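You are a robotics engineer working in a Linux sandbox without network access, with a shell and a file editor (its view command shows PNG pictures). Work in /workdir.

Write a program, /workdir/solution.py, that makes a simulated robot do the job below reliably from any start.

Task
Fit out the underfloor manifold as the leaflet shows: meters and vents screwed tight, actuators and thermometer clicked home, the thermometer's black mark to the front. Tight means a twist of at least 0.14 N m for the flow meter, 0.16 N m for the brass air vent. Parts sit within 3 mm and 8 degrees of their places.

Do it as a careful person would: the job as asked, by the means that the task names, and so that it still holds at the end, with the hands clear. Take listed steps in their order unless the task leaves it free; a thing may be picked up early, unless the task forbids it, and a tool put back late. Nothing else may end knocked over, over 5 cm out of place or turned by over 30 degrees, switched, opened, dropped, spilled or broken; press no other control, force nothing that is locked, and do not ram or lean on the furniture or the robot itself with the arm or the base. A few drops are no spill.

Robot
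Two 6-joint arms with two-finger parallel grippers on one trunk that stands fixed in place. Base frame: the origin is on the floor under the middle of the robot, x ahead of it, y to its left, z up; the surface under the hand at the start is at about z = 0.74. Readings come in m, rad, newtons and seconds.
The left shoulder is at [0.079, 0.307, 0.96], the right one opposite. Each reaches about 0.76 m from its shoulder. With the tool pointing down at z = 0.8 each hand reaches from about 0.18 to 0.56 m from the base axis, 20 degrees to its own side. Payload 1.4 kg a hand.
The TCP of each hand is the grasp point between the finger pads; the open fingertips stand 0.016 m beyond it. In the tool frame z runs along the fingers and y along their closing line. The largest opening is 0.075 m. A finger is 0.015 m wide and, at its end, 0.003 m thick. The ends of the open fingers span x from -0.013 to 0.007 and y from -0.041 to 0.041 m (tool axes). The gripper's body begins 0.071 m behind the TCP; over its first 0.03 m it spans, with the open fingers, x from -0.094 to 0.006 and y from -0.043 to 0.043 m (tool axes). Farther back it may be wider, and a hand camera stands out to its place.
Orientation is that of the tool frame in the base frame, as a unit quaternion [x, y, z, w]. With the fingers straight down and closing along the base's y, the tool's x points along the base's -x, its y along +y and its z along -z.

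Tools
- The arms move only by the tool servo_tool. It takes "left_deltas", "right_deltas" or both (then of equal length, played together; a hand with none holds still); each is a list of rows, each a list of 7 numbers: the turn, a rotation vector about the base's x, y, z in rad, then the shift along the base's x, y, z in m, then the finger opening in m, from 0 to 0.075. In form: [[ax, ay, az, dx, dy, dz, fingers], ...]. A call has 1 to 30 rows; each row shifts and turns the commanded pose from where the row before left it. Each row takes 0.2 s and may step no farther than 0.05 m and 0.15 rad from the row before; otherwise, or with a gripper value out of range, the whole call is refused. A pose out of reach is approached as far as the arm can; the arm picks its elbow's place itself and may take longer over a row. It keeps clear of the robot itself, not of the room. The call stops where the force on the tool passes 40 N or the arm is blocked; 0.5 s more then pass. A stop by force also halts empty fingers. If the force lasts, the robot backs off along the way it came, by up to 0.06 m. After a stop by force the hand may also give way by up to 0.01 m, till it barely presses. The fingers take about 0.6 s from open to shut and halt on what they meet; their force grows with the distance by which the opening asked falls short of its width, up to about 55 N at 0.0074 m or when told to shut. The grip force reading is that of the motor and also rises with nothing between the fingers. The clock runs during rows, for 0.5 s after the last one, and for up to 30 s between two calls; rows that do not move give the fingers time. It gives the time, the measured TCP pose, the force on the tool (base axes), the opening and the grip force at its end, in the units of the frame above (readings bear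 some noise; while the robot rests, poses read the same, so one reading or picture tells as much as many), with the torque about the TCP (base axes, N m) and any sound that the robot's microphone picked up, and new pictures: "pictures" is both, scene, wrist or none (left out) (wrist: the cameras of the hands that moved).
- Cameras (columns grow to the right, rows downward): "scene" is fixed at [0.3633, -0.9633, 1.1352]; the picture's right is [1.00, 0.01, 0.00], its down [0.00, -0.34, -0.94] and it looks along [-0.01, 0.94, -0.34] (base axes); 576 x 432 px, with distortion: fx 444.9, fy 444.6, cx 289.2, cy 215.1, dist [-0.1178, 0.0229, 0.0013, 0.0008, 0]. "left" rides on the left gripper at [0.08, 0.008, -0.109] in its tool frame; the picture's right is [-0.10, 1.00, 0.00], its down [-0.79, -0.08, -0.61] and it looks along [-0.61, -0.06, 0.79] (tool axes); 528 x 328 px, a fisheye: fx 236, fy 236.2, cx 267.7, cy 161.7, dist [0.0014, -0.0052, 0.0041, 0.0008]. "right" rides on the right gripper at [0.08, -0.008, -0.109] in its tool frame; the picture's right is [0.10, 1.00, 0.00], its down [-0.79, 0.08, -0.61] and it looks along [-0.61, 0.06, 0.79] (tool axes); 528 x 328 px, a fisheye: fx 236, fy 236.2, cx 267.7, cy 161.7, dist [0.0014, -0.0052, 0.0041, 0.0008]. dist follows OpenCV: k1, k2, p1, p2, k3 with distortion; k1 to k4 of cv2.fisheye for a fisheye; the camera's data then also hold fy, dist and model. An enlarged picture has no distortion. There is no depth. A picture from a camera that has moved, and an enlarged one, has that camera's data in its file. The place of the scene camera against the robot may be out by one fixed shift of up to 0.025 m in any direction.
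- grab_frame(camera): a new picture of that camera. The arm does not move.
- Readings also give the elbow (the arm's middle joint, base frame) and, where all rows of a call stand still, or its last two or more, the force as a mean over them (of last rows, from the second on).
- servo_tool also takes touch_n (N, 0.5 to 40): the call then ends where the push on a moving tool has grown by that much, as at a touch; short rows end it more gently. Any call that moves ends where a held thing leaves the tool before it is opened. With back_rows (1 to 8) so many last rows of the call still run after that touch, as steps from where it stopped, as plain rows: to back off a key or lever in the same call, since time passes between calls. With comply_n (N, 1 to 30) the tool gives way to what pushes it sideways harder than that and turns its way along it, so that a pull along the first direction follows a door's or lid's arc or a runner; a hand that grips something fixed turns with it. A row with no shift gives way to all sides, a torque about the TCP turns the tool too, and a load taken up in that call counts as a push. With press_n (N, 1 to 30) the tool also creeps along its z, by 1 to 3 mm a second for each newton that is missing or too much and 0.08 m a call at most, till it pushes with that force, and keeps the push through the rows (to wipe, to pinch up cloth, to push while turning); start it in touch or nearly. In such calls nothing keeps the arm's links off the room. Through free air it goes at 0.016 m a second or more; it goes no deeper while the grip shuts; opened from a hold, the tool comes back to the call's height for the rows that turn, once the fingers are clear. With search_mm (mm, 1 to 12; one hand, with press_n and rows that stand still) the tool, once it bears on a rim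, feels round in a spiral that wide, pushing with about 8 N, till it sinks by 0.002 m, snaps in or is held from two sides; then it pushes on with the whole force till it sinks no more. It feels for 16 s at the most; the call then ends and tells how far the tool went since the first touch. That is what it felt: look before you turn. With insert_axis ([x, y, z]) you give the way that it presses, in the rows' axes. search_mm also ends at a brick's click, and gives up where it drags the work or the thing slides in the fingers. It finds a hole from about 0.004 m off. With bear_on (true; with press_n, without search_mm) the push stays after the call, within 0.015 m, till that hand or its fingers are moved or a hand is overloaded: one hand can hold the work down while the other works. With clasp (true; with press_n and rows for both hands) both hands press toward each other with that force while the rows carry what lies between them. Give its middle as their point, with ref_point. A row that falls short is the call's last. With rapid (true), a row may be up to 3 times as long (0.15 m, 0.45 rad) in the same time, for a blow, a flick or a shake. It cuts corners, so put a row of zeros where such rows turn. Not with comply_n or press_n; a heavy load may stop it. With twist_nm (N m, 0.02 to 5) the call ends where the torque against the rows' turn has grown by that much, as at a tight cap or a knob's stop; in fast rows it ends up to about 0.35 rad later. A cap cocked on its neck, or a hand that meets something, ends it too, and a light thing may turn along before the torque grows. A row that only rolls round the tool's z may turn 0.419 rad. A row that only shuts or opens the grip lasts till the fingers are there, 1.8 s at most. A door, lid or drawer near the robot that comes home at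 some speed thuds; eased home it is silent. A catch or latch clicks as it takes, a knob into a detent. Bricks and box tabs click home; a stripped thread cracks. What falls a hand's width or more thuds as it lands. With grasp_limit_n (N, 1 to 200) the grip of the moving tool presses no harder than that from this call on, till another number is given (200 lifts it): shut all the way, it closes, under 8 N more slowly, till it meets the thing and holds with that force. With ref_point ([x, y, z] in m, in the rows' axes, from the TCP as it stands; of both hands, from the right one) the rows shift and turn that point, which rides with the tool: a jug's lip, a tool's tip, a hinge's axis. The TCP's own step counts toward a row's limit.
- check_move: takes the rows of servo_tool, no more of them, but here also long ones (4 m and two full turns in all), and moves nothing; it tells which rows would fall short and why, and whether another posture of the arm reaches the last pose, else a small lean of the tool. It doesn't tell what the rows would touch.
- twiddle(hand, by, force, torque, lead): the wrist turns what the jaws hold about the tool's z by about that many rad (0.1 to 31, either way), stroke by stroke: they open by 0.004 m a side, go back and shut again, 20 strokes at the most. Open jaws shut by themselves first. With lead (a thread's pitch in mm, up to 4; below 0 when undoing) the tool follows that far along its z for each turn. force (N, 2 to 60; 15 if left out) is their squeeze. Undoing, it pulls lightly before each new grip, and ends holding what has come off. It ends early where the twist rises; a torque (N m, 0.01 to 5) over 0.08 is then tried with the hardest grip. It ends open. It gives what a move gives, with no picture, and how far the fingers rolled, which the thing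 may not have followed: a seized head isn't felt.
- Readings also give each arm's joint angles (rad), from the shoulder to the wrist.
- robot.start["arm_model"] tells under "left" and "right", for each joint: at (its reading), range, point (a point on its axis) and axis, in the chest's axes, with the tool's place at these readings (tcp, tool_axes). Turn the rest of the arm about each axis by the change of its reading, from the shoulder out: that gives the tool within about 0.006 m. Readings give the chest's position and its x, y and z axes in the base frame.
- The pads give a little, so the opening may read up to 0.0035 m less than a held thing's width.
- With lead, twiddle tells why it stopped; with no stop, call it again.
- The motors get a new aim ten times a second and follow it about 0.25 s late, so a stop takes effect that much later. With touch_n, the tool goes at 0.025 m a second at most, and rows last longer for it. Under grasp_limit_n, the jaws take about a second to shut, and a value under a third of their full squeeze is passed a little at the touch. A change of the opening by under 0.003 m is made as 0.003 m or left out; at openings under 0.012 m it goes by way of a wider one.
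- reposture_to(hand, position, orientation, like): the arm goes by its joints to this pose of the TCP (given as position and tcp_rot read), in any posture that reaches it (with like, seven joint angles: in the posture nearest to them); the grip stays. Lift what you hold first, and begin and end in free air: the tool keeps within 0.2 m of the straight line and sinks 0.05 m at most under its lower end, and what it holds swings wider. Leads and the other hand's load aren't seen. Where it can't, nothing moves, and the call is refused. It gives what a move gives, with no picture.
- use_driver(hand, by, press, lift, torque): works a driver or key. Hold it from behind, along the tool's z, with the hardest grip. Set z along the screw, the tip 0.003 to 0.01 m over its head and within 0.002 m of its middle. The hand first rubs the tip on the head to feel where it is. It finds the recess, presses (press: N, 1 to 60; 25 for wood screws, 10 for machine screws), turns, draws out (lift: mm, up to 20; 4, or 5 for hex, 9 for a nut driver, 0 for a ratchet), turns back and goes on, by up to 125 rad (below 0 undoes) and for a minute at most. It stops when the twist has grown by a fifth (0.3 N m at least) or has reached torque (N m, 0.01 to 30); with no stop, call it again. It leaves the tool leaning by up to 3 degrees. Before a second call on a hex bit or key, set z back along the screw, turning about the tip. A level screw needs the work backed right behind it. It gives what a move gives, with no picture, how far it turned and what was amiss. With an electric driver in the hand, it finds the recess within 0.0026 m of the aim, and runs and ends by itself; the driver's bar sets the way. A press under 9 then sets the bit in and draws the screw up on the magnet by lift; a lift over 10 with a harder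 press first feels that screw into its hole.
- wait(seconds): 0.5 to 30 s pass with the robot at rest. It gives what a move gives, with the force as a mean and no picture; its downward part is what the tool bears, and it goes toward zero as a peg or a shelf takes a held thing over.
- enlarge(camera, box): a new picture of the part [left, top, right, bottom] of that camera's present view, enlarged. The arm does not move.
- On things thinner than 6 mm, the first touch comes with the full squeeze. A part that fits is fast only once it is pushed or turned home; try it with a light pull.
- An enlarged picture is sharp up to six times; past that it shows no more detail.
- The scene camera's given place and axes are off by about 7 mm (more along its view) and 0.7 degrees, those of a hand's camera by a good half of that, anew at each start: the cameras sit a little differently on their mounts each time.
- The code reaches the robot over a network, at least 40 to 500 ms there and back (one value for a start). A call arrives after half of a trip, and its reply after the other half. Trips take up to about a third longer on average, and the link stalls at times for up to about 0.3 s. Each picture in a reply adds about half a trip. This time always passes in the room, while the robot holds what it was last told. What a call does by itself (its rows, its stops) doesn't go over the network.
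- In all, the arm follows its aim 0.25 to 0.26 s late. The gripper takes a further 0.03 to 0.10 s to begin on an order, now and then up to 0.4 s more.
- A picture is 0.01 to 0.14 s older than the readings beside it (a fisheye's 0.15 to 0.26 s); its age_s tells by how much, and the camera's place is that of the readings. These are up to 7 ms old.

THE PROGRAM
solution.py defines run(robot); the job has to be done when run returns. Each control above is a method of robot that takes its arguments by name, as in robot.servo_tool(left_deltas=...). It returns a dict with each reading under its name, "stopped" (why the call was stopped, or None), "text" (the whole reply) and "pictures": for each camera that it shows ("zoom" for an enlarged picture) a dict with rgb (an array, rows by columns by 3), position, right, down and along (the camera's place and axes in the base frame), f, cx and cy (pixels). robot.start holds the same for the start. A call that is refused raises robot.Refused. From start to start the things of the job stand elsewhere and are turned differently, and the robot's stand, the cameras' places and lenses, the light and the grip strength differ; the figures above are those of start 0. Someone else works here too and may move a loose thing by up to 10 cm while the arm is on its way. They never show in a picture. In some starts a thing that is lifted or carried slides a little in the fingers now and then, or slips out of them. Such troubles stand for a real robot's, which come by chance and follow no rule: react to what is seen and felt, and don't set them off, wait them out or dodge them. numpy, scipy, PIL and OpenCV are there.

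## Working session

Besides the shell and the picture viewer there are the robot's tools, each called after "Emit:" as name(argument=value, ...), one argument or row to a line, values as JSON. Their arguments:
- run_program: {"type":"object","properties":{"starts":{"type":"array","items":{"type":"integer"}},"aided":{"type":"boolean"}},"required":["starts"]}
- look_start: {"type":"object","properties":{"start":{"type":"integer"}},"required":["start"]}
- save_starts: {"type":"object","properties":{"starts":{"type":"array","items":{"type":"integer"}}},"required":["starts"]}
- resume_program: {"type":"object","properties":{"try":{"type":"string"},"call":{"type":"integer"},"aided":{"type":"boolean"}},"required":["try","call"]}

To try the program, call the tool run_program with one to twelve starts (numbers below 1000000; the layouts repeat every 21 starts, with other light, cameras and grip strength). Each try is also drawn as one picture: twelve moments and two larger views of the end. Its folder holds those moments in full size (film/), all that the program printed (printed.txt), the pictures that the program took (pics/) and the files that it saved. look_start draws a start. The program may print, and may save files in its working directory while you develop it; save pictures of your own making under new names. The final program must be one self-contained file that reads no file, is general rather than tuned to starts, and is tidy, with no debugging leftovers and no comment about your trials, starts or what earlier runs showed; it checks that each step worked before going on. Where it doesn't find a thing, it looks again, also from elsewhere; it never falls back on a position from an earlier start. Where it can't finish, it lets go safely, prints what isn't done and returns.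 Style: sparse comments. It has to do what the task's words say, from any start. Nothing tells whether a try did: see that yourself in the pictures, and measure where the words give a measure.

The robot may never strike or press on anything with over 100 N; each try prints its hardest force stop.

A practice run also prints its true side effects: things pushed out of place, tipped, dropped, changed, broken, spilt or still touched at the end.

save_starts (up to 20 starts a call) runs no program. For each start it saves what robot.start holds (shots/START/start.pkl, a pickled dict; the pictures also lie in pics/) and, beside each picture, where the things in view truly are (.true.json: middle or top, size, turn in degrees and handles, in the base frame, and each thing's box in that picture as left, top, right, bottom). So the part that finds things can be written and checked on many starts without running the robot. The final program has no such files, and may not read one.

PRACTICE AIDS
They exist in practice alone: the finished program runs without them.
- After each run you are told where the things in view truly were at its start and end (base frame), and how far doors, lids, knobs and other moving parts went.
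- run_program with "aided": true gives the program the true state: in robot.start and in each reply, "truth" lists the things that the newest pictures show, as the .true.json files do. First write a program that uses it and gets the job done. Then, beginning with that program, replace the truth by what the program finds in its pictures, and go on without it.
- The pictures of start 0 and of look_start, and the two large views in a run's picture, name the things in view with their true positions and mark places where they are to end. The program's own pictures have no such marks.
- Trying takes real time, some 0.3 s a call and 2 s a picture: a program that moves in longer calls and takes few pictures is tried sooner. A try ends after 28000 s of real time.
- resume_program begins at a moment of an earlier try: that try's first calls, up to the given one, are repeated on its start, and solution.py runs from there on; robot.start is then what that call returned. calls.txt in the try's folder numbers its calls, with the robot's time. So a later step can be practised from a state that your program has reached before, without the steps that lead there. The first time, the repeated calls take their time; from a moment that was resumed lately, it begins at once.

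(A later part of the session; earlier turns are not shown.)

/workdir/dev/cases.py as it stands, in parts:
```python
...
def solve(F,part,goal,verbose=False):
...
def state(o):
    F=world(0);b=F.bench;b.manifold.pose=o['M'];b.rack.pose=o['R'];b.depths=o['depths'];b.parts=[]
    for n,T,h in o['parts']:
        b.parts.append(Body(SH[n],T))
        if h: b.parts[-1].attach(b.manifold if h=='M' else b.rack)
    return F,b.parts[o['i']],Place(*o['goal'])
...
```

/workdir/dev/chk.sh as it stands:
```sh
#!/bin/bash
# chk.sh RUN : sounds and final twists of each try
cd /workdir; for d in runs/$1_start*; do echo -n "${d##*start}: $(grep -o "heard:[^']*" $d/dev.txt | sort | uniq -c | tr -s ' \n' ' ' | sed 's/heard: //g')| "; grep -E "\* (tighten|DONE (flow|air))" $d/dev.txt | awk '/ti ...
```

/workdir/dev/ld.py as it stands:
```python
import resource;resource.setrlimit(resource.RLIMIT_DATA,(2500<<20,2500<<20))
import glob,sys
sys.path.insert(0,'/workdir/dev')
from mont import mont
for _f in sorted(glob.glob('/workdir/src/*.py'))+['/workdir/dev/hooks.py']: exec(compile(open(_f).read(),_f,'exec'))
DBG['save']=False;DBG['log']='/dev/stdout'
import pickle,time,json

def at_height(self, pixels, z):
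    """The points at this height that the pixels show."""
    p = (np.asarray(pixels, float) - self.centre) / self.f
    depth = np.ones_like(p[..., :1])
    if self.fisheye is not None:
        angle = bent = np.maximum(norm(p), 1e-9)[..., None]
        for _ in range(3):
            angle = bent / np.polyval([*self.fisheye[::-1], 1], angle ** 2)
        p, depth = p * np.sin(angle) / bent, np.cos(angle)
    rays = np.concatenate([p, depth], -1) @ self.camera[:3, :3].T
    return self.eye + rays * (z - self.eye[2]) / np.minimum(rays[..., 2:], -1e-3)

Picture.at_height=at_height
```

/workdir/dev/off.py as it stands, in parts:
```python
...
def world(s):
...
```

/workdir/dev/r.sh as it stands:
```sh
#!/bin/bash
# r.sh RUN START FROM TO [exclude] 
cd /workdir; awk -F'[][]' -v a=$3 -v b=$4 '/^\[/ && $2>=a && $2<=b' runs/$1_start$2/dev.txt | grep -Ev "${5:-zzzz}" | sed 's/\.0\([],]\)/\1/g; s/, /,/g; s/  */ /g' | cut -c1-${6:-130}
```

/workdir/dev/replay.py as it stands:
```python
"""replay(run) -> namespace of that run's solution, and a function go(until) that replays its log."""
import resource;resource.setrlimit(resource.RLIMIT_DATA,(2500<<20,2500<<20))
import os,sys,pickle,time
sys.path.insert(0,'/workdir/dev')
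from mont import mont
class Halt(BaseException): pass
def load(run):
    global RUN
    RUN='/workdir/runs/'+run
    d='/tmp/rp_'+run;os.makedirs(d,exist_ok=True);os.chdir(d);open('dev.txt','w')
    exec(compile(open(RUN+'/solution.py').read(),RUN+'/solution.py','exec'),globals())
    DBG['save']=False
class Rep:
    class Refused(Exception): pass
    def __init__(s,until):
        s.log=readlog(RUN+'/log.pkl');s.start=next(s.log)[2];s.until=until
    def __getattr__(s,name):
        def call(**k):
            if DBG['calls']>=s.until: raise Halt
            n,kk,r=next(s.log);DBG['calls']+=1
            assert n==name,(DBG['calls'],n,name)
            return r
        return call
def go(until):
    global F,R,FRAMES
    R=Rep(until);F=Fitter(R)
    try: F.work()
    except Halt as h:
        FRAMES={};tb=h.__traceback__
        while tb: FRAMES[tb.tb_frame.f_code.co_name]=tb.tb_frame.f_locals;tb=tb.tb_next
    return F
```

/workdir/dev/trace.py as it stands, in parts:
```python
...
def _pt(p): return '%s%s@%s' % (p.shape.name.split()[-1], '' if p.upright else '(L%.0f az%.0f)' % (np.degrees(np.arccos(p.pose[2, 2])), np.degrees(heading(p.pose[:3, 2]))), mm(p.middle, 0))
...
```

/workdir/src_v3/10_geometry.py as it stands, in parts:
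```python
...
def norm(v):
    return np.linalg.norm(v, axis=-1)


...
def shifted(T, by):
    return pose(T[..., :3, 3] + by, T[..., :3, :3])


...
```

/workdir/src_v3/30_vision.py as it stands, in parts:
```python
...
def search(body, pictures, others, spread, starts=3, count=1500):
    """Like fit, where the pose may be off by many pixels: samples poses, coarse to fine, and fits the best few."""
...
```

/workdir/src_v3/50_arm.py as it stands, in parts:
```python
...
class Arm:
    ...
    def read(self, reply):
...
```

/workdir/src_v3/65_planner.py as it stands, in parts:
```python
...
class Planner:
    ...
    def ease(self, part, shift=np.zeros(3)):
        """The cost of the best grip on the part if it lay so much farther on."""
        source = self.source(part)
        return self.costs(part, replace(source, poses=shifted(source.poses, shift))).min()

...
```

```bash
cd /workdir; dev/chk.sh 022; cat dev/v.sh; grep -n -B12 -A25 "TROUBLE there is no way" runs/022_start56/dev.txt | grep -v "send\|fit#" | cut -c1-170 | head -70; grep -n -B30 -A12 "TROUBLE.*does not go in" runs/022_start56/dev.txt | cut -c1-170
```

```text
36:  5 snap | 0.37 0.36 0.36 0.31 0.37 0.34 
37:  5 snap | 0.39 0.40 0.49 0.37 0.38 0.34 
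38:  5 snap | 0.38 0.63 0.46 0.34 0.36 0.34 
39:  5 snap | 0.37 0.28 0.37 0.34 0.36 0.36 
40:  5 snap | 0.36 0.43 0.42 0.44 0.50 0.59 
41:  5 snap 1 thud | 0.54 0.35 0.36 0.41 0.34 0.37 
55:  5 snap | 0.37 0.56 0.45 0.35 0.37 0.42 
56:  5 snap | 0.34 0.44 0.44 0.36 0.43 0.48 
#!/bin/bash
# v.sh RUN START [pattern] : short view of a dev log
cd /workdir; grep -E "${3:-\] \*|  ! |real time|Error}" runs/$1_start$2/dev.txt | sed 's/\.0\([],]\)/\1/g; s/, /,/g' | cut -c1-${4:-150}
1487-[1182]   feel left -0.6 lag [0.3, 2.2, 1.7] [0.5, -0.0, 0.3] F [-0.3, -0.6, 0.7] T [-0.01, 0.0, 0.03] gap 35.8/21N
1492-[1186]   feel left -0.2 lag [2.0, 1.2, 2.9] [0.6, -0.0, 0.3] F [-1.5, -0.4, 4.2] T [-0.1, 0.1, 0.0] gap 35.8/20N
1497-[1191] * DONE adapter ring [28.0, -48.0] t=1840 cpu=117
1498:[1191] * TROUBLE there is no way to get at the adapter ring
1501:[1193] * TROUBLE there is no way to get at the adapter ring
1504:[1195] * TROUBLE there is no way to get at the adapter ring
1509-[1202]    hunt#308 adapter ring s=0.24 c=0.69 n=57 at [372.0, -53.0, 758.0] tilt 0
1510-[1203]    hunt#309 adapter ring s=0.21 c=0.75 n=33 at [477.0, -259.0, 740.0] tilt 0
1511-[1204]    hunt#310 adapter ring s=0.00 c=0.00 n=0 at [427.0, 191.0, 758.0] tilt 0
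1512-[1205]    hunt#311 adapter ring s=0.23 c=0.40 n=32 at [464.0, -58.0, 758.0] tilt 0
1513-[1206]    hunt#312 adapter ring s=0.42 c=0.50 n=33 at [366.0, 165.0, 757.0] tilt 1
1516-[1210]    hunt#314 adapter ring s=0.59 c=0.94 n=125 at [731.0, -251.0, 741.0] tilt 1
1517-[1211]    hunt#315 adapter ring s=0.16 c=0.26 n=126 at [708.0, 132.0, 741.0] tilt 1
1518-[1212]    hunt#316 adapter ring s=0.19 c=0.26 n=126 at [738.0, 56.0, 740.0] tilt 1
1519-[1213]    hunt#317 adapter ring s=0.00 c=0.62 n=0 at [405.0, 145.0, 758.0] tilt 0
1520-[1214]    hunt#318 adapter ring s=0.35 c=0.80 n=12 at [383.0, -60.0, 758.0] tilt 0
1521-[1215]    hunt#319 adapter ring s=0.20 c=0.44 n=125 at [699.0, 197.0, 738.0] tilt 1
1524-[1219]    hunt#321 adapter ring s=0.17 c=0.22 n=82 at [449.0, -59.0, 755.0] tilt 1
1525-[1220]    hunt#322 adapter ring s=0.24 c=0.21 n=108 at [441.0, 148.0, 762.0] tilt 1
1526-[1221]    hunt#323 adapter ring s=0.55 c=0.94 n=126 at [733.0, -251.0, 739.0] tilt 0
1527-[1222]    hunt#324 adapter ring s=0.20 c=0.11 n=126 at [724.0, 85.0, 741.0] tilt 1
1528-[1223]    hunt#325 adapter ring s=0.18 c=0.26 n=125 at [697.0, 167.0, 744.0] tilt 0
1890-[1526]       send 2 lag [-0.0, -2.9, 3.8] [-1.1, -0.0, -0.6] F [-1.0, -0.2, -0.2] T [-0.02, -0.01, 0.03] gap 34.9/22N
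1891-[1527]       send 2 lag [1.1, -3.0, 4.7] [-0.9, -0.2, -0.6] F [-0.1, -0.3, 1.4] T [-0.07, 0.01, 0.01] gap 34.9/22N
1892-[1528]       send 2 lag [1.0, -1.2, 5.3] [-0.6, -0.4, -0.6] F [0.2, -0.6, 2.6] T [-0.06, 0.02, 0.04] gap 34.9/22N
1893-[1528]   feel left 0.2 lag [1.0, -1.2, 5.3] [-0.6, -0.4, -0.6] F [0.2, -0.6, 2.6] T [-0.06, 0.02, 0.04] gap 34.9/22N
1894-[1530]    fit#442 manifold s=0.70 n=720 u=4 d=[-1.5, 1.0, -0.8] [-0.0, 0.1, 0.2]
1895-[1530]    fit#443 adapter ring s=0.61 n=104 u=0 d=[-0.5, -0.1, 0.2] [-0.1, -0.4, 0.0]
1896-[1530]   grip True [2.1, 0.0, 12.4] tilt [-43.2, -0.7]
1897-[1530]   sight [1.4, -0.2, 28.7] tilt [-0.7, 0.2]
1898-[1531]       send 2 lag [2.6, -0.2, 6.4] [-0.4, -0.6, -0.6] F [0.7, -0.3, 2.1] T [-0.07, 0.0, 0.01] gap 34.9/22N
1899-[1531]   feel left 12.9 lag [2.6, -0.2, 6.4] [-0.4, -0.6, -0.6] F [0.7, -0.3, 2.1] T [-0.07, 0.0, 0.01] gap 34.9/22N
1900-[1532]       send 3 lag [2.0, 1.7, 2.8] [0.3, -0.3, 0.0] F [0.3, -0.2, -1.8] T [0.0, 0.0, 0.01] gap 34.9/22N
1901-[1534]    fit#444 manifold s=0.68 n=646 u=3 d=[0.9, -0.4, 1.0] [0.0, -0.1, -0.1]
1902-[1534]    fit#445 adapter ring s=0.63 n=104 u=0 d=[-0.1, -0.0, -0.1] [-0.1, 0.7, -0.0]
1903-[1534]   grip True [2.2, 0.0, 12.4] tilt [-43.7, -0.7]
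1904-[1534]   sight [-0.5, 2.0, 29.1] tilt [-0.3, -0.1]
1905-[1535]       send 1 lag [1.3, 2.5, 1.5] [0.4, -0.4, 0.1] F [-0.5, -0.3, -1.4] T [0.06, 0.02, 0.0] gap 34.9/22N
1906-[1536]       send 2 lag [-0.8, 1.8, 2.8] [-0.1, -0.0, -0.1] F [0.7, 1.6, -0.4] T [-0.02, 0.08, 0.03] gap 34.9/22N
1907-[1537]       send 2 lag [-1.4, -0.4, 4.1] [-0.2, 0.1, -0.5] F [-0.3, 0.1, 1.6] T [-0.03, 0.03, -0.02] gap 34.9/22N
1908-[1538]       send 2 lag [-1.3, -1.4, 3.7] [-0.3, 0.2, -0.6] F [-0.5, -0.8, 0.1] T [-0.01, 0.03, -0.05] gap 34.9/22N
1909-[1539]       send 2 lag [0.2, -1.7, 3.5] [-0.3, 0.1, -0.8] F [-2.0, -1.7, 0.5] T [-0.03, 0.03, 0.01] gap 34.9/22N
1910-[1539]   feel left -0.4 lag [0.2, -1.7, 3.5] [-0.3, 0.1, -0.8] F [-2.0, -1.7, 0.5] T [-0.03, 0.03, 0.01] gap 34.9/22N
1911-[1541]    fit#446 manifold s=0.70 n=723 u=3 d=[0.9, -0.9, -0.8] [-0.1, 0.0, -0.1]
1912-[1541]    fit#447 adapter ring s=0.57 n=104 u=0 d=[-0.2, -0.1, 0.2] [0.1, -0.4, 0.0]
1913-[1541]   grip True [2.2, 0.0, 12.1] tilt [-43.4, -0.7]
1914-[1541]   sight [2.7, 1.7, 27.8] tilt [-0.3, 0.2]
1915-[1542]       send 2 lag [0.8, -0.9, 4.5] [-0.1, -0.1, -0.7] F [0.6, 0.1, 1.5] T [-0.07, -0.01, -0.03] gap 34.9/22N
1916-[1543]       send 2 lag [1.9, -0.1, 5.8] [0.3, -0.3, -0.8] F [-0.8, 0.2, 1.1] T [-0.03, 0.04, 0.01] gap 34.9/22N
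1917-[1544]       send 2 lag [2.2, 2.0, 7.5] [0.3, -0.4, -0.6] F [0.0, 0.8, 2.0] T [-0.02, -0.01, 0.01] gap 34.9/22N
1918-[1544]   feel left 10.0 lag [2.2, 2.0, 7.5] [0.3, -0.4, -0.6] F [0.0, 0.8, 2.0] T [-0.02, -0.01, 0.01] gap 34.9/22N
1919-[1545]       send 3 lag [1.8, 1.7, 2.6] [0.3, -0.2, -0.0] F [-0.6, -0.4, -1.1] T [0.01, 0.0, -0.02] gap 34.9/22N
1920:[1545] * TROUBLE the adapter ring does not go in
1921-[1546]       send 3 lag [-0.8, 0.8, 1.1] [-0.2, -0.0, -0.1] F [0.3, 1.3, -1.0] T [-0.05, -0.01, 0.05] gap 34.9/22N
1922-[1547]       send 6 lag [-0.5, 2.2, 2.0] [0.0, -0.3, -0.1] F [0.5, -0.5, -0.9] T [0.02, -0.02, 0.05] gap 34.9/22N
1923-[1550]    fit#448 adapter ring s=0.34 n=113 u=0 d=[0.0, 0.0, -0.3] [-0.2, 0.5, -0.0]
1924-[1550]    fit#449 adapter ring s=0.35 n=113 u=0 d=[-0.6, -0.1, -0.3] [-0.7, 0.6, -0.0]
1925-[1550]    fit#450 adapter ring s=0.61 n=118 u=2 d=[-0.0, -0.4, -4.1] [2.0, -15.0, 0.4]
1926-[1550]    fit#451 adapter ring s=0.37 n=124 u=11 d=[-7.8, -1.4, -8.3] [6.2, -28.4, 0.2]
1927-[1550]    fit#452 adapter ring s=0.30 n=114 u=16 d=[1.6, 0.1, -20.0] [0.1, -0.6, 0.3]
1928-[1550]    fit#453 adapter ring s=0.26 n=120 u=0 d=[-0.4, -0.3, -0.9] [1.0, -4.0, 0.2]
1929-[1550]    fit#454 adapter ring s=0.39 n=125 u=12 d=[1.6, 0.1, -15.0] [-3.8, 20.1, 0.0]
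1930-[1550]    fit#455 adapter ring s=0.35 n=114 u=1 d=[-0.4, -0.0, 5.8] [0.5, 0.8, 0.0]
1931-[1550]    fit#456 adapter ring s=0.56 n=120 u=1 d=[0.6, 0.1, 2.2] [2.2, -13.1, 0.4]
1932-[1550]    fit#457 adapter ring s=0.32 n=123 u=6 d=[-3.8, 0.4, -0.8] [6.3, -25.2, -0.2]
```

View /workdir/runs/022_start56/film.png

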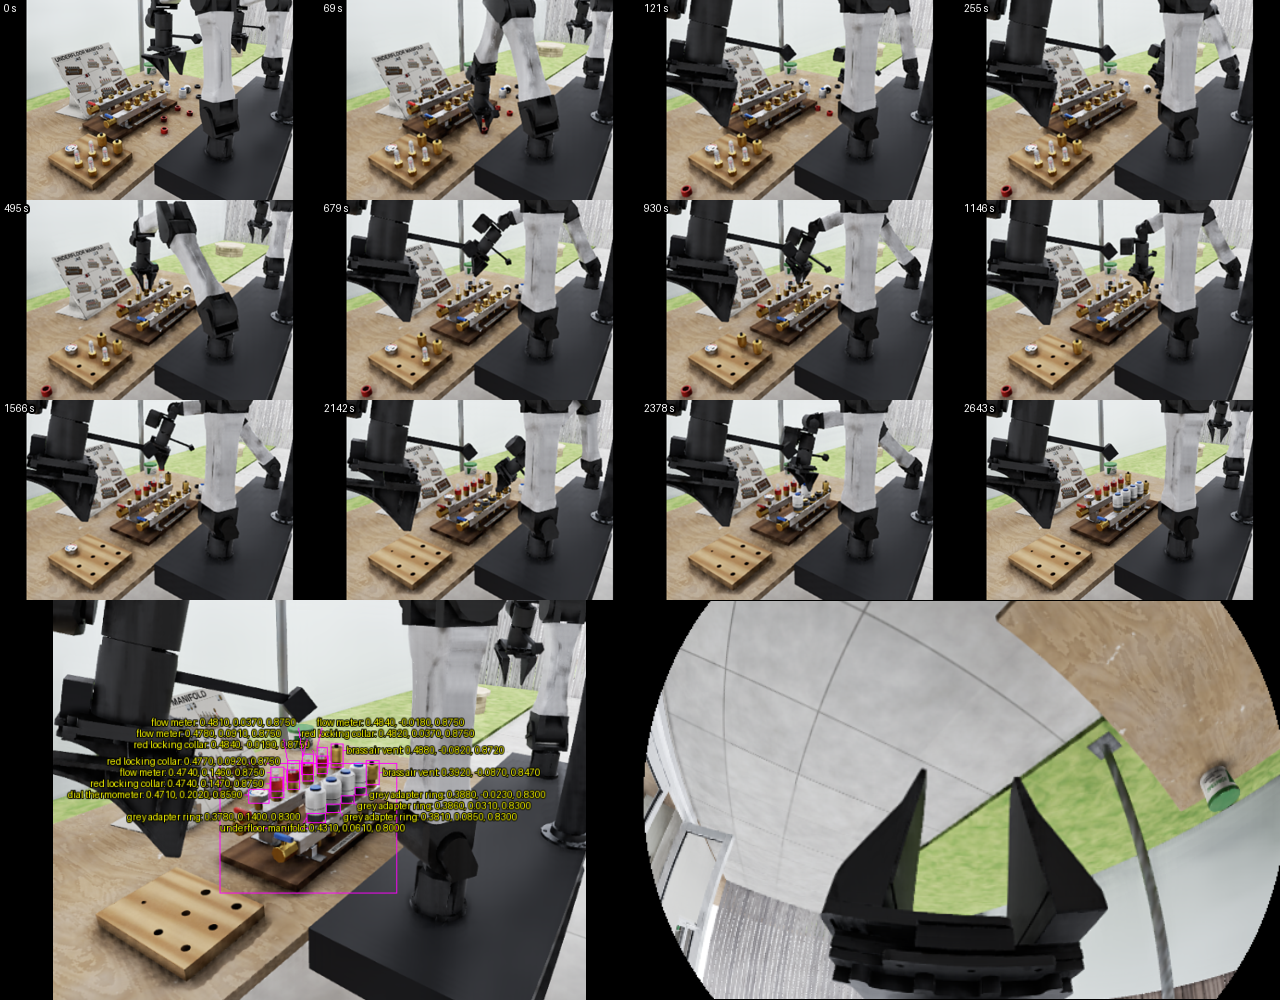

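```bash
cd /workdir && awk 'NR>=1528 && NR<=1660' runs/022_start56/dev.txt | grep -v "send\|hunt#\|manifold s=" | cut -c1-170 | sed 's/\.0\([],]\)/\1/g; s/, /,/g' | head -70; echo ...; awk 'NR>=1660 && NR<=1990' runs/022_start56/dev.txt | grep  "\* \|grip \|sight\|feel left [1-9][0-9]" | cut -c1-100 | sed 's/\.0\([],]\)/\1/g; s/, /,/g' | paste - - - | cut -c1-200; grep -n "ring@\[7" runs/022_start56/dev.txt | cut -c1-250
```

```text
[1330]    fit#394 adapter ring s=0.56 n=102 u=0 d=[0.3,0.1,-0.1] [0,-0,0]
[1330] * take ring@[732,-253,747] r [725,-253,758] az 0 lean 45 room 7
[1336]   feel left -3.0 lag [0.2,0.6,1.2] [-0,-0.3,0.3] F [-3.4,-1.4,0.1] T [-0.01,0.05,0.04] gap 47.6/0N
[1337]   feel left -1.8 lag [0.1,0.6,-0.3] [-0,-0.4,0.3] F [3.2,-0.5,1.1] T [0.06,0.05,0.07] gap 47.6/0N
[1338]   grasp 34.9 lag [2.5,0.6,4.7] [0,-0.9,0.2] F [1.6,0.12,0.86] T [0.01,-0.04,0.01] gap 35.4/22N
[1341]    fit#395 adapter ring s=0.58 n=117 u=12 d=[3.1,-0.1,6.1] [0,0.1,-0]
[1341]   grip True [6.5,-0.2,14.6] tilt [-41.3,-0]
[1341] * insert adapter ring r [380,-26,838] az 18 lean 46 room 84
[1344]    fit#397 adapter ring s=0.79 n=108 u=0 d=[0.7,0,-0.1] [0,-0.4,0]
[1344]   grip True [6.1,-0.3,15.1] tilt [-41,0]
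[1344]   sight [0.9,-4.3,43.2] tilt [-0.3,0.1]
[1348]   feel left -1.0 lag [0.2,-1.9,-0.6] [-0.3,0.1,-0.3] F [0.2,0,1.6] T [-0.05,0.03,-0.01] gap 35.4/22N
[1350]    fit#399 adapter ring s=0.73 n=107 u=0 d=[0.2,0.1,-0] [0,-0.1,0]
[1350]   grip True [5.9,-0.3,15.3] tilt [-41,0.1]
[1350]   sight [0.7,2.6,26.9] tilt [-0.2,0.2]
[1358]   feel left -2.6 lag [3.7,1.3,2.5] [-0.2,-1,-0.3] F [1.2,0.5,1.3] T [-0.03,-0.01,0.01] gap 34.9/22N
[1360]   feel left 8.8 lag [5.1,1,7.3] [0.1,-1.5,-0.5] F [-7.8,-4.5,12.3] T [0.05,-0.09,-0.04] gap 34.9/22N
...
[1363]   grip True [3.6,-0.2,13.7] tilt [-44.2,0.1]	[1363]   sight [-0.6,1.3,12.6] tilt [3.4,1.4]	[1369]   grip True [3.4,-0.1,13.5] tilt [-44.3,0.1]
[1369]   sight [1.4,1.8,27.7] tilt [0.2,-0]	[1383]   grip True [4.1,-0.1,14.2] tilt [-45,0.2]	[1383]   sight [-0.6,1.5,3.4] tilt [-0.6,0.1]
[1389]   grip True [3.2,-0.1,14.2] tilt [-44.5,-0]	[1389]   sight [2.1,-0.6,27.2] tilt [-0.6,0.3]	[1403]   grip True [3.9,-0,14.8] tilt [-45.4,0.2]
[1403]   sight [-0.8,2.1,3.2] tilt [-0.1,-0.1]	[1409]   grip True [3.7,-0,13.9] tilt [-44.4,-0.1]	[1409]   sight [1.8,-0.4,26.1] tilt [-0.9,-0.1]
[1419]   grip True [2,-0,12.5] tilt [-43.9,-0.1]	[1419]   sight [-1.4,3.9,20.6] tilt [-2,-0.7]	[1427]   grip True [1.7,-0,12.5] tilt [-43.9,-0.3]
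[1427]   sight [-0.1,1.9,26.8] tilt [-0.4,-0]	[1436]   grip True [1.7,-0,12.8] tilt [-43.9,-0.3]	[1436]   sight [-1.6,2.8,17.3] tilt [-1.3,-0.7]
[1445]   grip True [2,-0,12.5] tilt [-43.8,-0.3]	[1445]   sight [-1.2,0.1,27.6] tilt [-1,-0.2]	[1446]   feel left 12.7 lag [4.5,0.8,6.4] [0.4,-1.4,-0.3] F [0.7,-0.5,2.1] T [-0.01,-0.01,-0
[1449]   grip True [2.2,-0.1,12.3] tilt [-43.7,-0.4]	[1449]   sight [-2.8,1.5,28.5] tilt [-1.5,-0.8]	[1455]   grip True [1.7,-0.1,12.2] tilt [-43.8,-0.3]
[1455]   sight [0.2,0.5,28.2] tilt [-0.1,0.7]	[1459]   feel left 10.0 lag [4.2,2.2,7.4] [0.4,-1.2,-0.5] F [0.8,0.7,1.5] T [-0.02,-0.01,0.0	[1462]   grip True [1.8,-0,12.4] tilt [-43.9,-0.4]
[1462]   sight [-2,3.3,26.2] tilt [-1,-0.4]	[1469]   grip True [1.7,-0.1,12.5] tilt [-43.9,-0.5]	[1469]   sight [0.1,1.8,27.1] tilt [0,0.3]
[1476]   feel left 13.6 lag [1.9,-0,7.2] [0.1,-0.9,-0.5] F [-6.3,-3.8,12.5] T [0.02,0,-0	[1479]   grip True [1.7,-0.1,12.7] tilt [-43.9,-0.5]	[1479]   sight [-0.9,2.7,14.4] tilt [-0.6,-0.2]
[1486]   grip True [1.6,-0,12.7] tilt [-43.9,-0.4]	[1486]   sight [0.1,1.1,28.3] tilt [0.1,0.4]	[1494]   feel left 13.2 lag [2.1,-0.8,8] [-0.1,-0.9,-0.7] F [-5.1,-2.1,8.9] T [-0.01,0.01,
[1497]   grip True [1.7,-0,12.9] tilt [-44,-0.4]	[1497]   sight [-1,2.7,14.4] tilt [-0.8,0.3]	[1503]   grip True [1.4,0,12.9] tilt [-43.9,-0.5]
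[1503]   sight [-0.6,0.2,28.3] tilt [-0.1,0.3]	[1506]   feel left 10.2 lag [5,1.3,7.3] [0.2,-1.2,-0.4] F [0.6,-1.2,1.6] T [-0.04,-0.04,0.	[1509]   grip True [1.4,0,13.3] tilt [-44,-0.7]
[1509]   sight [-3.6,3.3,26.3] tilt [-1.1,-0.6]	[1518]   grip True [1.8,0,13.2] tilt [-43.4,-0.8]	[1518]   sight [-1.1,-1.7,28.5] tilt [-1.3,-0.1]
[1518]   feel left 14.0 lag [0.9,-0.7,6.2] [-0.2,-0.6,-0.1] F [0,-0.5,2.9] T [-0.02,0.02,0	[1522]   grip True [2,0,12.9] tilt [-43.5,-0.9]	[1522]   sight [-0.5,-3.6,30.2] tilt [-1.2,0.1]
[1530]   grip True [2.1,0,12.4] tilt [-43.2,-0.7]	[1530]   sight [1.4,-0.2,28.7] tilt [-0.7,0.2]	[1531]   feel left 12.9 lag [2.6,-0.2,6.4] [-0.4,-0.6,-0.6] F [0.7,-0.3,2.1] T [-0.07,0,0.
[1534]   grip True [2.2,0,12.4] tilt [-43.7,-0.7]	[1534]   sight [-0.5,2,29.1] tilt [-0.3,-0.1]	[1541]   grip True [2.2,0,12.1] tilt [-43.4,-0.7]
[1541]   sight [2.7,1.7,27.8] tilt [-0.3,0.2]	[1544]   feel left 10.0 lag [2.2,2,7.5] [0.3,-0.4,-0.6] F [0,0.8,2] T [-0.02,-0.01,0.0	[1545] * TROUBLE the adapter ring does not go in
[1550]   grip True [6.5,-0.3,12.6] tilt [-51.6,0.7]	[1550] * insert adapter ring r [378,-27,834] az 18 lean 64 room 56	[1553]   grip True [6.7,-0.3,12.6] tilt [-51.6,0.7]
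[1553]   sight [1.6,-0.4,45.3] tilt [0.5,0.1]	[1559]   grip True [6.7,-0.3,12.6] tilt [-51.6,0.7]	[1559]   sight [-0.1,0,27.7] tilt [-0.1,-0.1]
[1574] * DONE adapter ring [82,-48] t=2273 cpu=180	[1578] * take actuator@[571,-192,766] r [567,-193,778] az 15 lean 23 room 66	[1588]   grip True [8.2,-0.4,35.5] tilt [-21.8,-0.2]
[1588] * insert actuator r [372,136,876] az 48 lean 22 room 25		
18:[18]   stock - + collar@[391.0, 80.0, 749.0] collar@[334.0, 153.0, 749.0] actuator(L92 az174)@[654.0, -277.0, 761.0] ring@[689.0, -175.0, 747.0] ring@[735.0, -251.0, 747.0]
49:[49] * stock actuator(L92 az174)@[654,-277,761] collar@[402,-43,749] collar@[331,-33,749] collar@[391,81,749] collar@[335,153,749] actuator(L92 az-54)@[486,-271,761] actuator@[574,-193,765] ring@[475,-370,747] ring@[737,-251,747] actuator@[465,-19
1617:[1330] * take ring@[732.0, -253.0, 747.0] r [725.0, -253.0, 758.0] az 0 lean 45 room 7
```

```bash
cd /workdir && cat dev/dump.py dev/off.py; ls -la runs/022_start56/log.pkl
```

```text
exec(open('/workdir/dev/replay.py').read())
run_=sys.argv[1];load(run_);OUT=[];_r=Planner.route
def route(s,part,goals):
    try: return _r(s,part,goals)
    except Trouble:
        b=s.bench
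        if not any(o['shape']==part.shape.name and norm(o['at']-part.middle)<.01 for o in OUT):
            OUT.append(dict(call=DBG['calls'],shape=part.shape.name,at=part.middle,M=b.manifold.pose,R=b.rack.pose,depths=b.depths,i=b.parts.index(part),goal=(goals[0].poses,goals[0].lift,goals[0].snug),
              parts=[(p.shape.name,p.pose,'M' if p.holder is b.manifold else 'R' if p.holder is b.rack else None) for p in b.parts]))
            pickle.dump(OUT,open('/tmp/st_%s.pkl'%run_,'wb'))
        raise
Planner.route=route
go(int(sys.argv[2]))
exec(open('/workdir/dev/ld.py').read())
exec(open('/workdir/dev/trace.py').read())
class Fake: pass
def world(s):
    R=Fake();R.start=pickle.load(open('/workdir/shots/%d/start.pkl'%s,'rb'));F=Fitter(R);b=F.bench;seen={}
    for f in glob.glob('/workdir/shots/%d/pics/*true.json'%s):
        for t in json.load(open(f))['things']: seen[t['name'],tuple(t['centre'])]=t
    for t in seen.values():
        c=np.array(t['centre']);n=t['name']
        if 'manifold' in n: b.manifold=Body(MANIFOLD,pose((*c[:2],TABLE),about(Z,t['yaw']*DEG)));F.calibration.move_manifold(b.manifold.pose,0,0)
        elif 'rack' in n: b.rack=Body(RACK,pose((*c[:2],TABLE),about(Z,t['yaw']*DEG)))
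        for sh in (COLLAR,RING,ACTUATOR):
            if sh.name in n: b.parts.append(Body(sh,shifted(sh.resting(t.get('tilt',0)*DEG*(t.get('tilt',0)>45),t['yaw']*DEG),(*c[:2],TABLE))))
    m=np.mean([t['centre'] for t in seen.values() if 'flow' in t['name']],0);th=np.mean([t['centre'] for t in seen.values() if 'thermo' in t['name']],0)
    Rr=about(Z,heading(th-m)-heading(np.array([7.5,110])));b.rack=Body(RACK,pose((*(m-Rr@(-.0275,-.045,0))[:2],TABLE),Rr))
    for sh,o in RACK_HOLES: b.parts.append(Body(sh,b.rack.pose@pose(o)));b.parts[-1].attach(b.rack)
    c=b.CELLS;b.depths=np.minimum(np.minimum(c[...,0]-.22,.8-c[...,0]),.6-np.abs(c[...,1]))
    return F
-rw-r--r-- 1 agent agent 225830923 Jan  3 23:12 runs/022_start56/log.pkl
```

```bash
cd /workdir && dev/r.sh 022 56 1369 1403 | grep -v "fit#" | cut -c1-130 | head -50; cat > dev/ins.py <<'E'
import re,glob,sys,collections
for f in sorted(sum([glob.glob('/workdir/runs/%s_*/dev.txt'%r) for r in sys.argv[1:]],[])):
    out=[];cur=None
    for l in open(f):
        m=re.search(r'\* (\w+) (\w+ ?\w*)',l)
        if m:
            if cur and cur[1]>2+(cur[0][:3] in('act',)): out.append('%s:%d%s'%(cur[0][:3],cur[1],cur[2]))
            cur=[m[2],0,''] if m[1]=='insert' else None
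        elif cur and ' sight ' in l: cur[1]+=1
        elif cur and (m:=re.search(r'feel left (\S+) lag \[\S+ \S+ (\S+)\].*F \[\S+ \S+ (\S+)\] T',l)) and float(m[1])>1.5: cur[2]+='(%.0f,%.0fN)'%(float(m[1]),float(m[3]))
    print(f.split('/')[3],' '.join(out))
E
python dev/ins.py 019 020 022
```

```text
[1369] grip True [3.4,-0.1,13.5] tilt [-44.3,0.1]
[1369] sight [1.4,1.8,27.7] tilt [0.2,-0]
[1370] send 2 lag [-0.1,0,0.3] [-0,0.2,-0.1] F [0.4,-0.1,0.6] T [0.04,0.04,-0.02] gap 34.9/22N
[1371] send 2 lag [0.5,0.6,1.3] [0.1,0.1,0.1] F [-0.2,1.1,1.5] T [0.02,0.02,0.01] gap 34.9/22N
[1372] send 2 lag [0.5,1.3,1.6] [0.2,-0.1,0.3] F [1.3,-0.3,0.9] T [0,0.02,0.03] gap 34.9/22N
[1373] send 2 lag [0.7,1.8,2.3] [0.4,-0.2,0.3] F [0.2,0.3,0.6] T [0.01,0.01,0.01] gap 34.9/22N
[1374] send 2 lag [0.8,2.2,2.6] [0.5,-0.4,0.3] F [1.3,0.9,1.8] T [-0.02,-0.02,0.01] gap 34.9/22N
[1375] send 2 lag [1.2,2.3,2.9] [0.6,-0.4,0.1] F [0.6,0.7,0.9] T [-0.02,0,0.02] gap 34.9/22N
[1376] send 2 lag [1.5,2.8,2.5] [0.6,-0.5,0.1] F [0.2,1.7,2] T [-0.03,0.02,0.02] gap 34.9/22N
[1376] feel left -0.7 lag [1.5,2.8,2.5] [0.6,-0.5,0.1] F [0.2,1.7,2] T [-0.03,0.02,0.02] gap 34.9/22N
[1377] send 2 lag [2.6,2,2.8] [0.6,-0.5,-0.1] F [0.4,0.3,1.6] T [-0.01,0.04,-0.02] gap 34.9/22N
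[1378] send 2 lag [2.9,2.5,4.5] [0.4,-0.6,-0] F [-1.8,-1.8,5.7] T [0.04,0,0.02] gap 34.9/22N
[1379] send 2 lag [3.9,2.1,4.5] [0.3,-1.1,-0.3] F [-1.9,0.2,4.3] T [0.02,-0.07,0.04] gap 34.9/22N
[1380] send 2 lag [4.7,1.9,7.5] [0.5,-1.9,-0.7] F [-7.2,-4.1,11.7] T [0.07,-0.13,0.04] gap 34.9/22N
[1380] feel left 3.1 lag [4.7,1.9,7.5] [0.5,-1.9,-0.7] F [-7.2,-4.1,11.7] T [0.07,-0.13,0.04] gap 34.9/22N
[1381] send 3 lag [0.6,-0.1,1.1] [0,-0.2,-0] F [-7.5,-4.5,6.5] T [0.12,-0.14,-0.02] gap 34.9/22N
[1383] grip True [4.1,-0.1,14.2] tilt [-45,0.2]
[1383] sight [-0.6,1.5,3.4] tilt [-0.6,0.1]
[1384] send 5 lag [2.8,2.3,0.2] [0,-0.8,0.1] F [-1,-0.1,-1.5] T [0.01,-0.01,-0.01] gap 34.9/22N
[1385] send 2 lag [1.2,0.5,-0.5] [-0.6,-0.3,0.1] F [0.7,0.2,-0.1] T [0,-0.02,-0.01] gap 34.9/22N
[1386] send 2 lag [-1.2,-2,-0.5] [-0.9,-0,0.1] F [0.7,-0.2,0.4] T [-0.04,0.04,0] gap 34.9/22N
[1387] send 2 lag [-1.9,-2.3,-1.1] [-1,0.1,-0.2] F [-1.3,-1.2,0.3] T [-0.04,0.03,0.04] gap 34.9/22N
[1387] feel left -0.9 lag [-1.9,-2.3,-1.1] [-1,0.1,-0.2] F [-1.3,-1.2,0.3] T [-0.04,0.03,0.04] gap 34.9/22N
[1389] grip True [3.2,-0.1,14.2] tilt [-44.5,-0]
[1389] sight [2.1,-0.6,27.2] tilt [-0.6,0.3]
[1390] send 2 lag [-1.1,-2.3,-0.6] [-0.8,-0,-0.2] F [0.3,-1,0.9] T [-0.03,0,0.03] gap 34.9/22N
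[1391] send 2 lag [-0.4,-1.7,0.1] [-0.6,-0.1,-0.2] F [-0.7,-0.4,1.2] T [-0.04,0.03,0.03] gap 34.9/22N
[1392] send 2 lag [0.3,-1.3,1] [-0.4,-0.3,-0.2] F [0.4,-0.1,1.4] T [-0.02,0.02,0.02] gap 34.9/22N
[1393] send 2 lag [0.1,-0.1,0.6] [-0.3,-0.3,-0.1] F [-0.2,-0.3,1.2] T [-0.05,0.03,0.02] gap 34.9/22N
[1394] send 2 lag [1,-0.5,1.2] [-0.1,-0.5,-0.3] F [-0.1,0.1,0.9] T [0,0.03,0] gap 34.9/22N
[1395] send 2 lag [2.1,-0.6,3] [0,-0.6,-0.4] F [0.1,0.7,1] T [-0.02,0.05,-0.06] gap 34.9/22N
[1396] send 2 lag [2.4,0.1,2.4] [0.1,-0.7,-0.2] F [-0.5,-0.2,0.4] T [-0.05,0.02,-0.01] gap 34.9/22N
[1396] feel left -0.8 lag [2.4,0.1,2.4] [0.1,-0.7,-0.2] F [-0.5,-0.2,0.4] T [-0.05,0.02,-0.01] gap 34.9/22N
[1397] send 2 lag [3,0,3.5] [0.1,-0.8,-0.2] F [-0.7,0.8,1] T [0,-0.02,0] gap 34.9/22N
[1398] send 2 lag [3.2,0.9,3.9] [0.2,-0.9,-0.1] F [1,-0.1,0.5] T [-0.01,-0.01,0.03] gap 34.9/22N
[1399] send 2 lag [3.4,1,5] [0.4,-1.1,-0.1] F [0.5,0.5,1.9] T [-0.03,0.03,0.05] gap 34.9/21N
[1400] send 2 lag [5,0.4,7.3] [0.4,-1.6,-0.4] F [-4.8,-2.8,8.8] T [0.05,-0.15,0.01] gap 34.9/22N
[1400] feel left 2.8 lag [5,0.4,7.3] [0.4,-1.6,-0.4] F [-4.8,-2.8,8.8] T [0.05,-0.15,0.01] gap 34.9/22N
[1401] send 3 lag [0.8,-0.2,0.9] [0.1,-0.1,-0.1] F [-5.4,0.3,5.4] T [0.02,-0.12,-0.04] gap 34.9/22N
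[1403] grip True [3.9,-0,14.8] tilt [-45.4,0.2]
[1403] sight [-0.8,2.1,3.2] tilt [-0.1,-0.1]
019_start34 
019_start35 
019_start46 
019_start50 
019_start53 
019_start54 
019_start70 
019_start72 
020_start42 
020_start43 
020_start44 
020_start45 
020_start47 
020_start48 
020_start52 
022_start36 
022_start37 
022_start38 
022_start39 
022_start40 
022_start41 
022_start55 
022_start56 ada:26(9,12N)(3,12N)(3,9N)(3,8N)(2,2N)(13,2N)(10,2N)(14,12N)(13,9N)(10,2N)(14,3N)(13,2N)(10,2N)
```

```bash
cd /workdir && timeout 570 python dev/dump.py 022_start56 1196 2>&1 | tail -3; ls -la /tmp/st_022*
```

```text
Setback: there is no way to get at the adapter ring.
Setback: there is no way to get at the adapter ring.
Setback: there is no way to get at the adapter ring.
-rw-r--r-- 1 agent agent 191944 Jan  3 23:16 /tmp/st_022_start56.pkl
```

```bash
cd /workdir && cat > /tmp/t3.py <<'E'
__name__='x';exec(open('/workdir/dev/cases.py').read())
o=pickle.load(open('/tmp/st_022_start56.pkl','rb'))[0];F,p,g=state(o);P=F.planner;print([_pt(q) for q in F.bench.loose])
p0=p.pose
for dx in (-.01,-.005,0,.005,.01,.02,.03,.05,.07):
    p.pose=shifted(p0,X*dx);print(dx,'ease %.1f'%P.ease(p));print('  =>',solve(F,p,g,True))
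E
timeout 570 python /tmp/t3.py 2>&1 | cut -c1-330
```

```text
[0] * TROUBLE there is no way to get at the adapter ring
[0] * TROUBLE there is no way to get at the adapter ring
[0] * TROUBLE there is no way to get at the adapter ring
[0] * TROUBLE there is no way to get at the adapter ring
[0] * TROUBLE there is no way to get at the adapter ring
[0] * TROUBLE there is no way to get at the adapter ring
['actuator(L92 az174)@[651.0, -275.0, 760.0]', 'actuator(L93 az-53)@[484.0, -269.0, 760.0]', 'ring@[735.0, -249.0, 747.0]', 'actuator@[415.0, -314.0, 766.0]', 'actuator@[574.0, -193.0, 766.0]']
-0.01 ease 1.5
   grip r [719.0, -249.0, 757.0] az 0 lean 45 room 13 w 34.9 cost 1.5+0.8
  => .
-0.005 ease 2.0
   grip r [724.0, -249.0, 757.0] az 0 lean 45 room 8 w 34.9 cost 2.0+0.8
  => .
0 ease 4.9
   grip r [729.0, -249.0, 757.0] az 0 lean 45 room 3 w 34.9 cost 4.9+0.8
  => .
0.005 ease inf
   way [0.0, 0.0, 0.0] 0
  => X
0.01 ease inf
   way [0.0, 0.0, 0.0] 0
  => X
0.02 ease inf
   way [0.0, 0.0, 0.0] 0
  => X
0.03 ease inf
   way [0.0, 0.0, 0.0] 0
  => X
0.05 ease inf
   way [0.0, 0.0, 0.0] 0
  => X
0.07 ease inf
   way [0.0, 0.0, 0.0] 0
  => X
```

```bash
cd /workdir && sed -i 's/^p0=p.pose/p0=p.pose;F.bench.parts.remove(F.bench.loose[0])/; s/(-.01,-.005,0,.005,.01,.02,.03,.05,.07)/(0,.005,.02,.04,.06)/' /tmp/t3.py; timeout 570 python /tmp/t3.py 2>&1 | cut -c1-200 | grep -v TROUB; cat > /tmp/t4.py <<'E'
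exec(open('/workdir/dev/off.py').read())
for s in range(20):
    F=world(s);out=[]
    for p in F.bench.loose:
        d=min(norm((p.middle-a.base)[:2]) for a in F.arms)
        if d>.63: out.append('%s %.0f e%.1f'%(p.shape.name.split()[-1][:4],d*1000,F.planner.ease(p)))
    if out: print(s,out)
E
python /tmp/t4.py
```

```text
[0] * rake ring@[735.0, -249.0, 747.0] right [[772.0, -246.0, 746.0], [643.0, -256.0, 746.0]] lean [47.0, 20.0] roll +1
[0] * rake ring@[740.0, -249.0, 747.0] right [[777.0, -246.0, 746.0], [648.0, -256.0, 746.0]] lean [49.0, 20.0] roll +1
[0] * rake ring@[740.0, -249.0, 747.0] right [[777.0, -246.0, 746.0], [648.0, -256.0, 746.0]] lean [49.0, 20.0] roll +1
[0] * rake ring@[755.0, -249.0, 747.0] right [[792.0, -246.0, 746.0], [673.0, -255.0, 746.0]] lean [55.0, 20.0] roll -1
[0] * rake ring@[755.0, -249.0, 747.0] right [[792.0, -246.0, 746.0], [673.0, -255.0, 746.0]] lean [55.0, 20.0] roll -1
['actuator(L92 az174)@[651.0, -275.0, 760.0]', 'actuator(L93 az-53)@[484.0, -269.0, 760.0]', 'ring@[735.0, -249.0, 747.0]', 'actuator@[415.0, -314.0, 766.0]', 'actuator@[574.0, -193.0, 766.0]']
0 ease 4.9
   r right [-130.0, -10.0, 0.0] r [761.0, -247.0, 756.0] az -86 lean 0 room 6
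   grip r [615.0, -258.0, 760.0] az 0 lean 22 room 29 w 34.9 cost 0.4+0.4
  => r.
0.005 ease inf
   r right [-130.0, -10.0, 0.0] r [765.0, -247.0, 756.0] az -86 lean 0 room 7
   grip r [620.0, -258.0, 760.0] az 0 lean 22 room 24 w 34.9 cost 0.4+0.4
  => r.
0.02 ease inf
   r right [-120.0, -9.0, 0.0] r [779.0, -247.0, 755.0] az 94 lean 0 room 6
   grip r [644.0, -257.0, 760.0] az 0 lean 30 room 31 w 34.9 cost 0.5+0.5
  => r.
0.04 ease inf
   way [0.0, 0.0, 0.0] 0
  => X
0.06 ease inf
   way [0.0, 0.0, 0.0] 0
  => X
0 ['coll 674 einf']
5 ['ring 632 e0.6']
7 ['coll 696 einf']
9 ['coll 713 einf']
14 ['ring 678 e4.5', 'ring 642 e1.0']
16 ['coll 644 einf']
18 ['ring 667 e1.1']
19 ['ring 632 e0.6']
```

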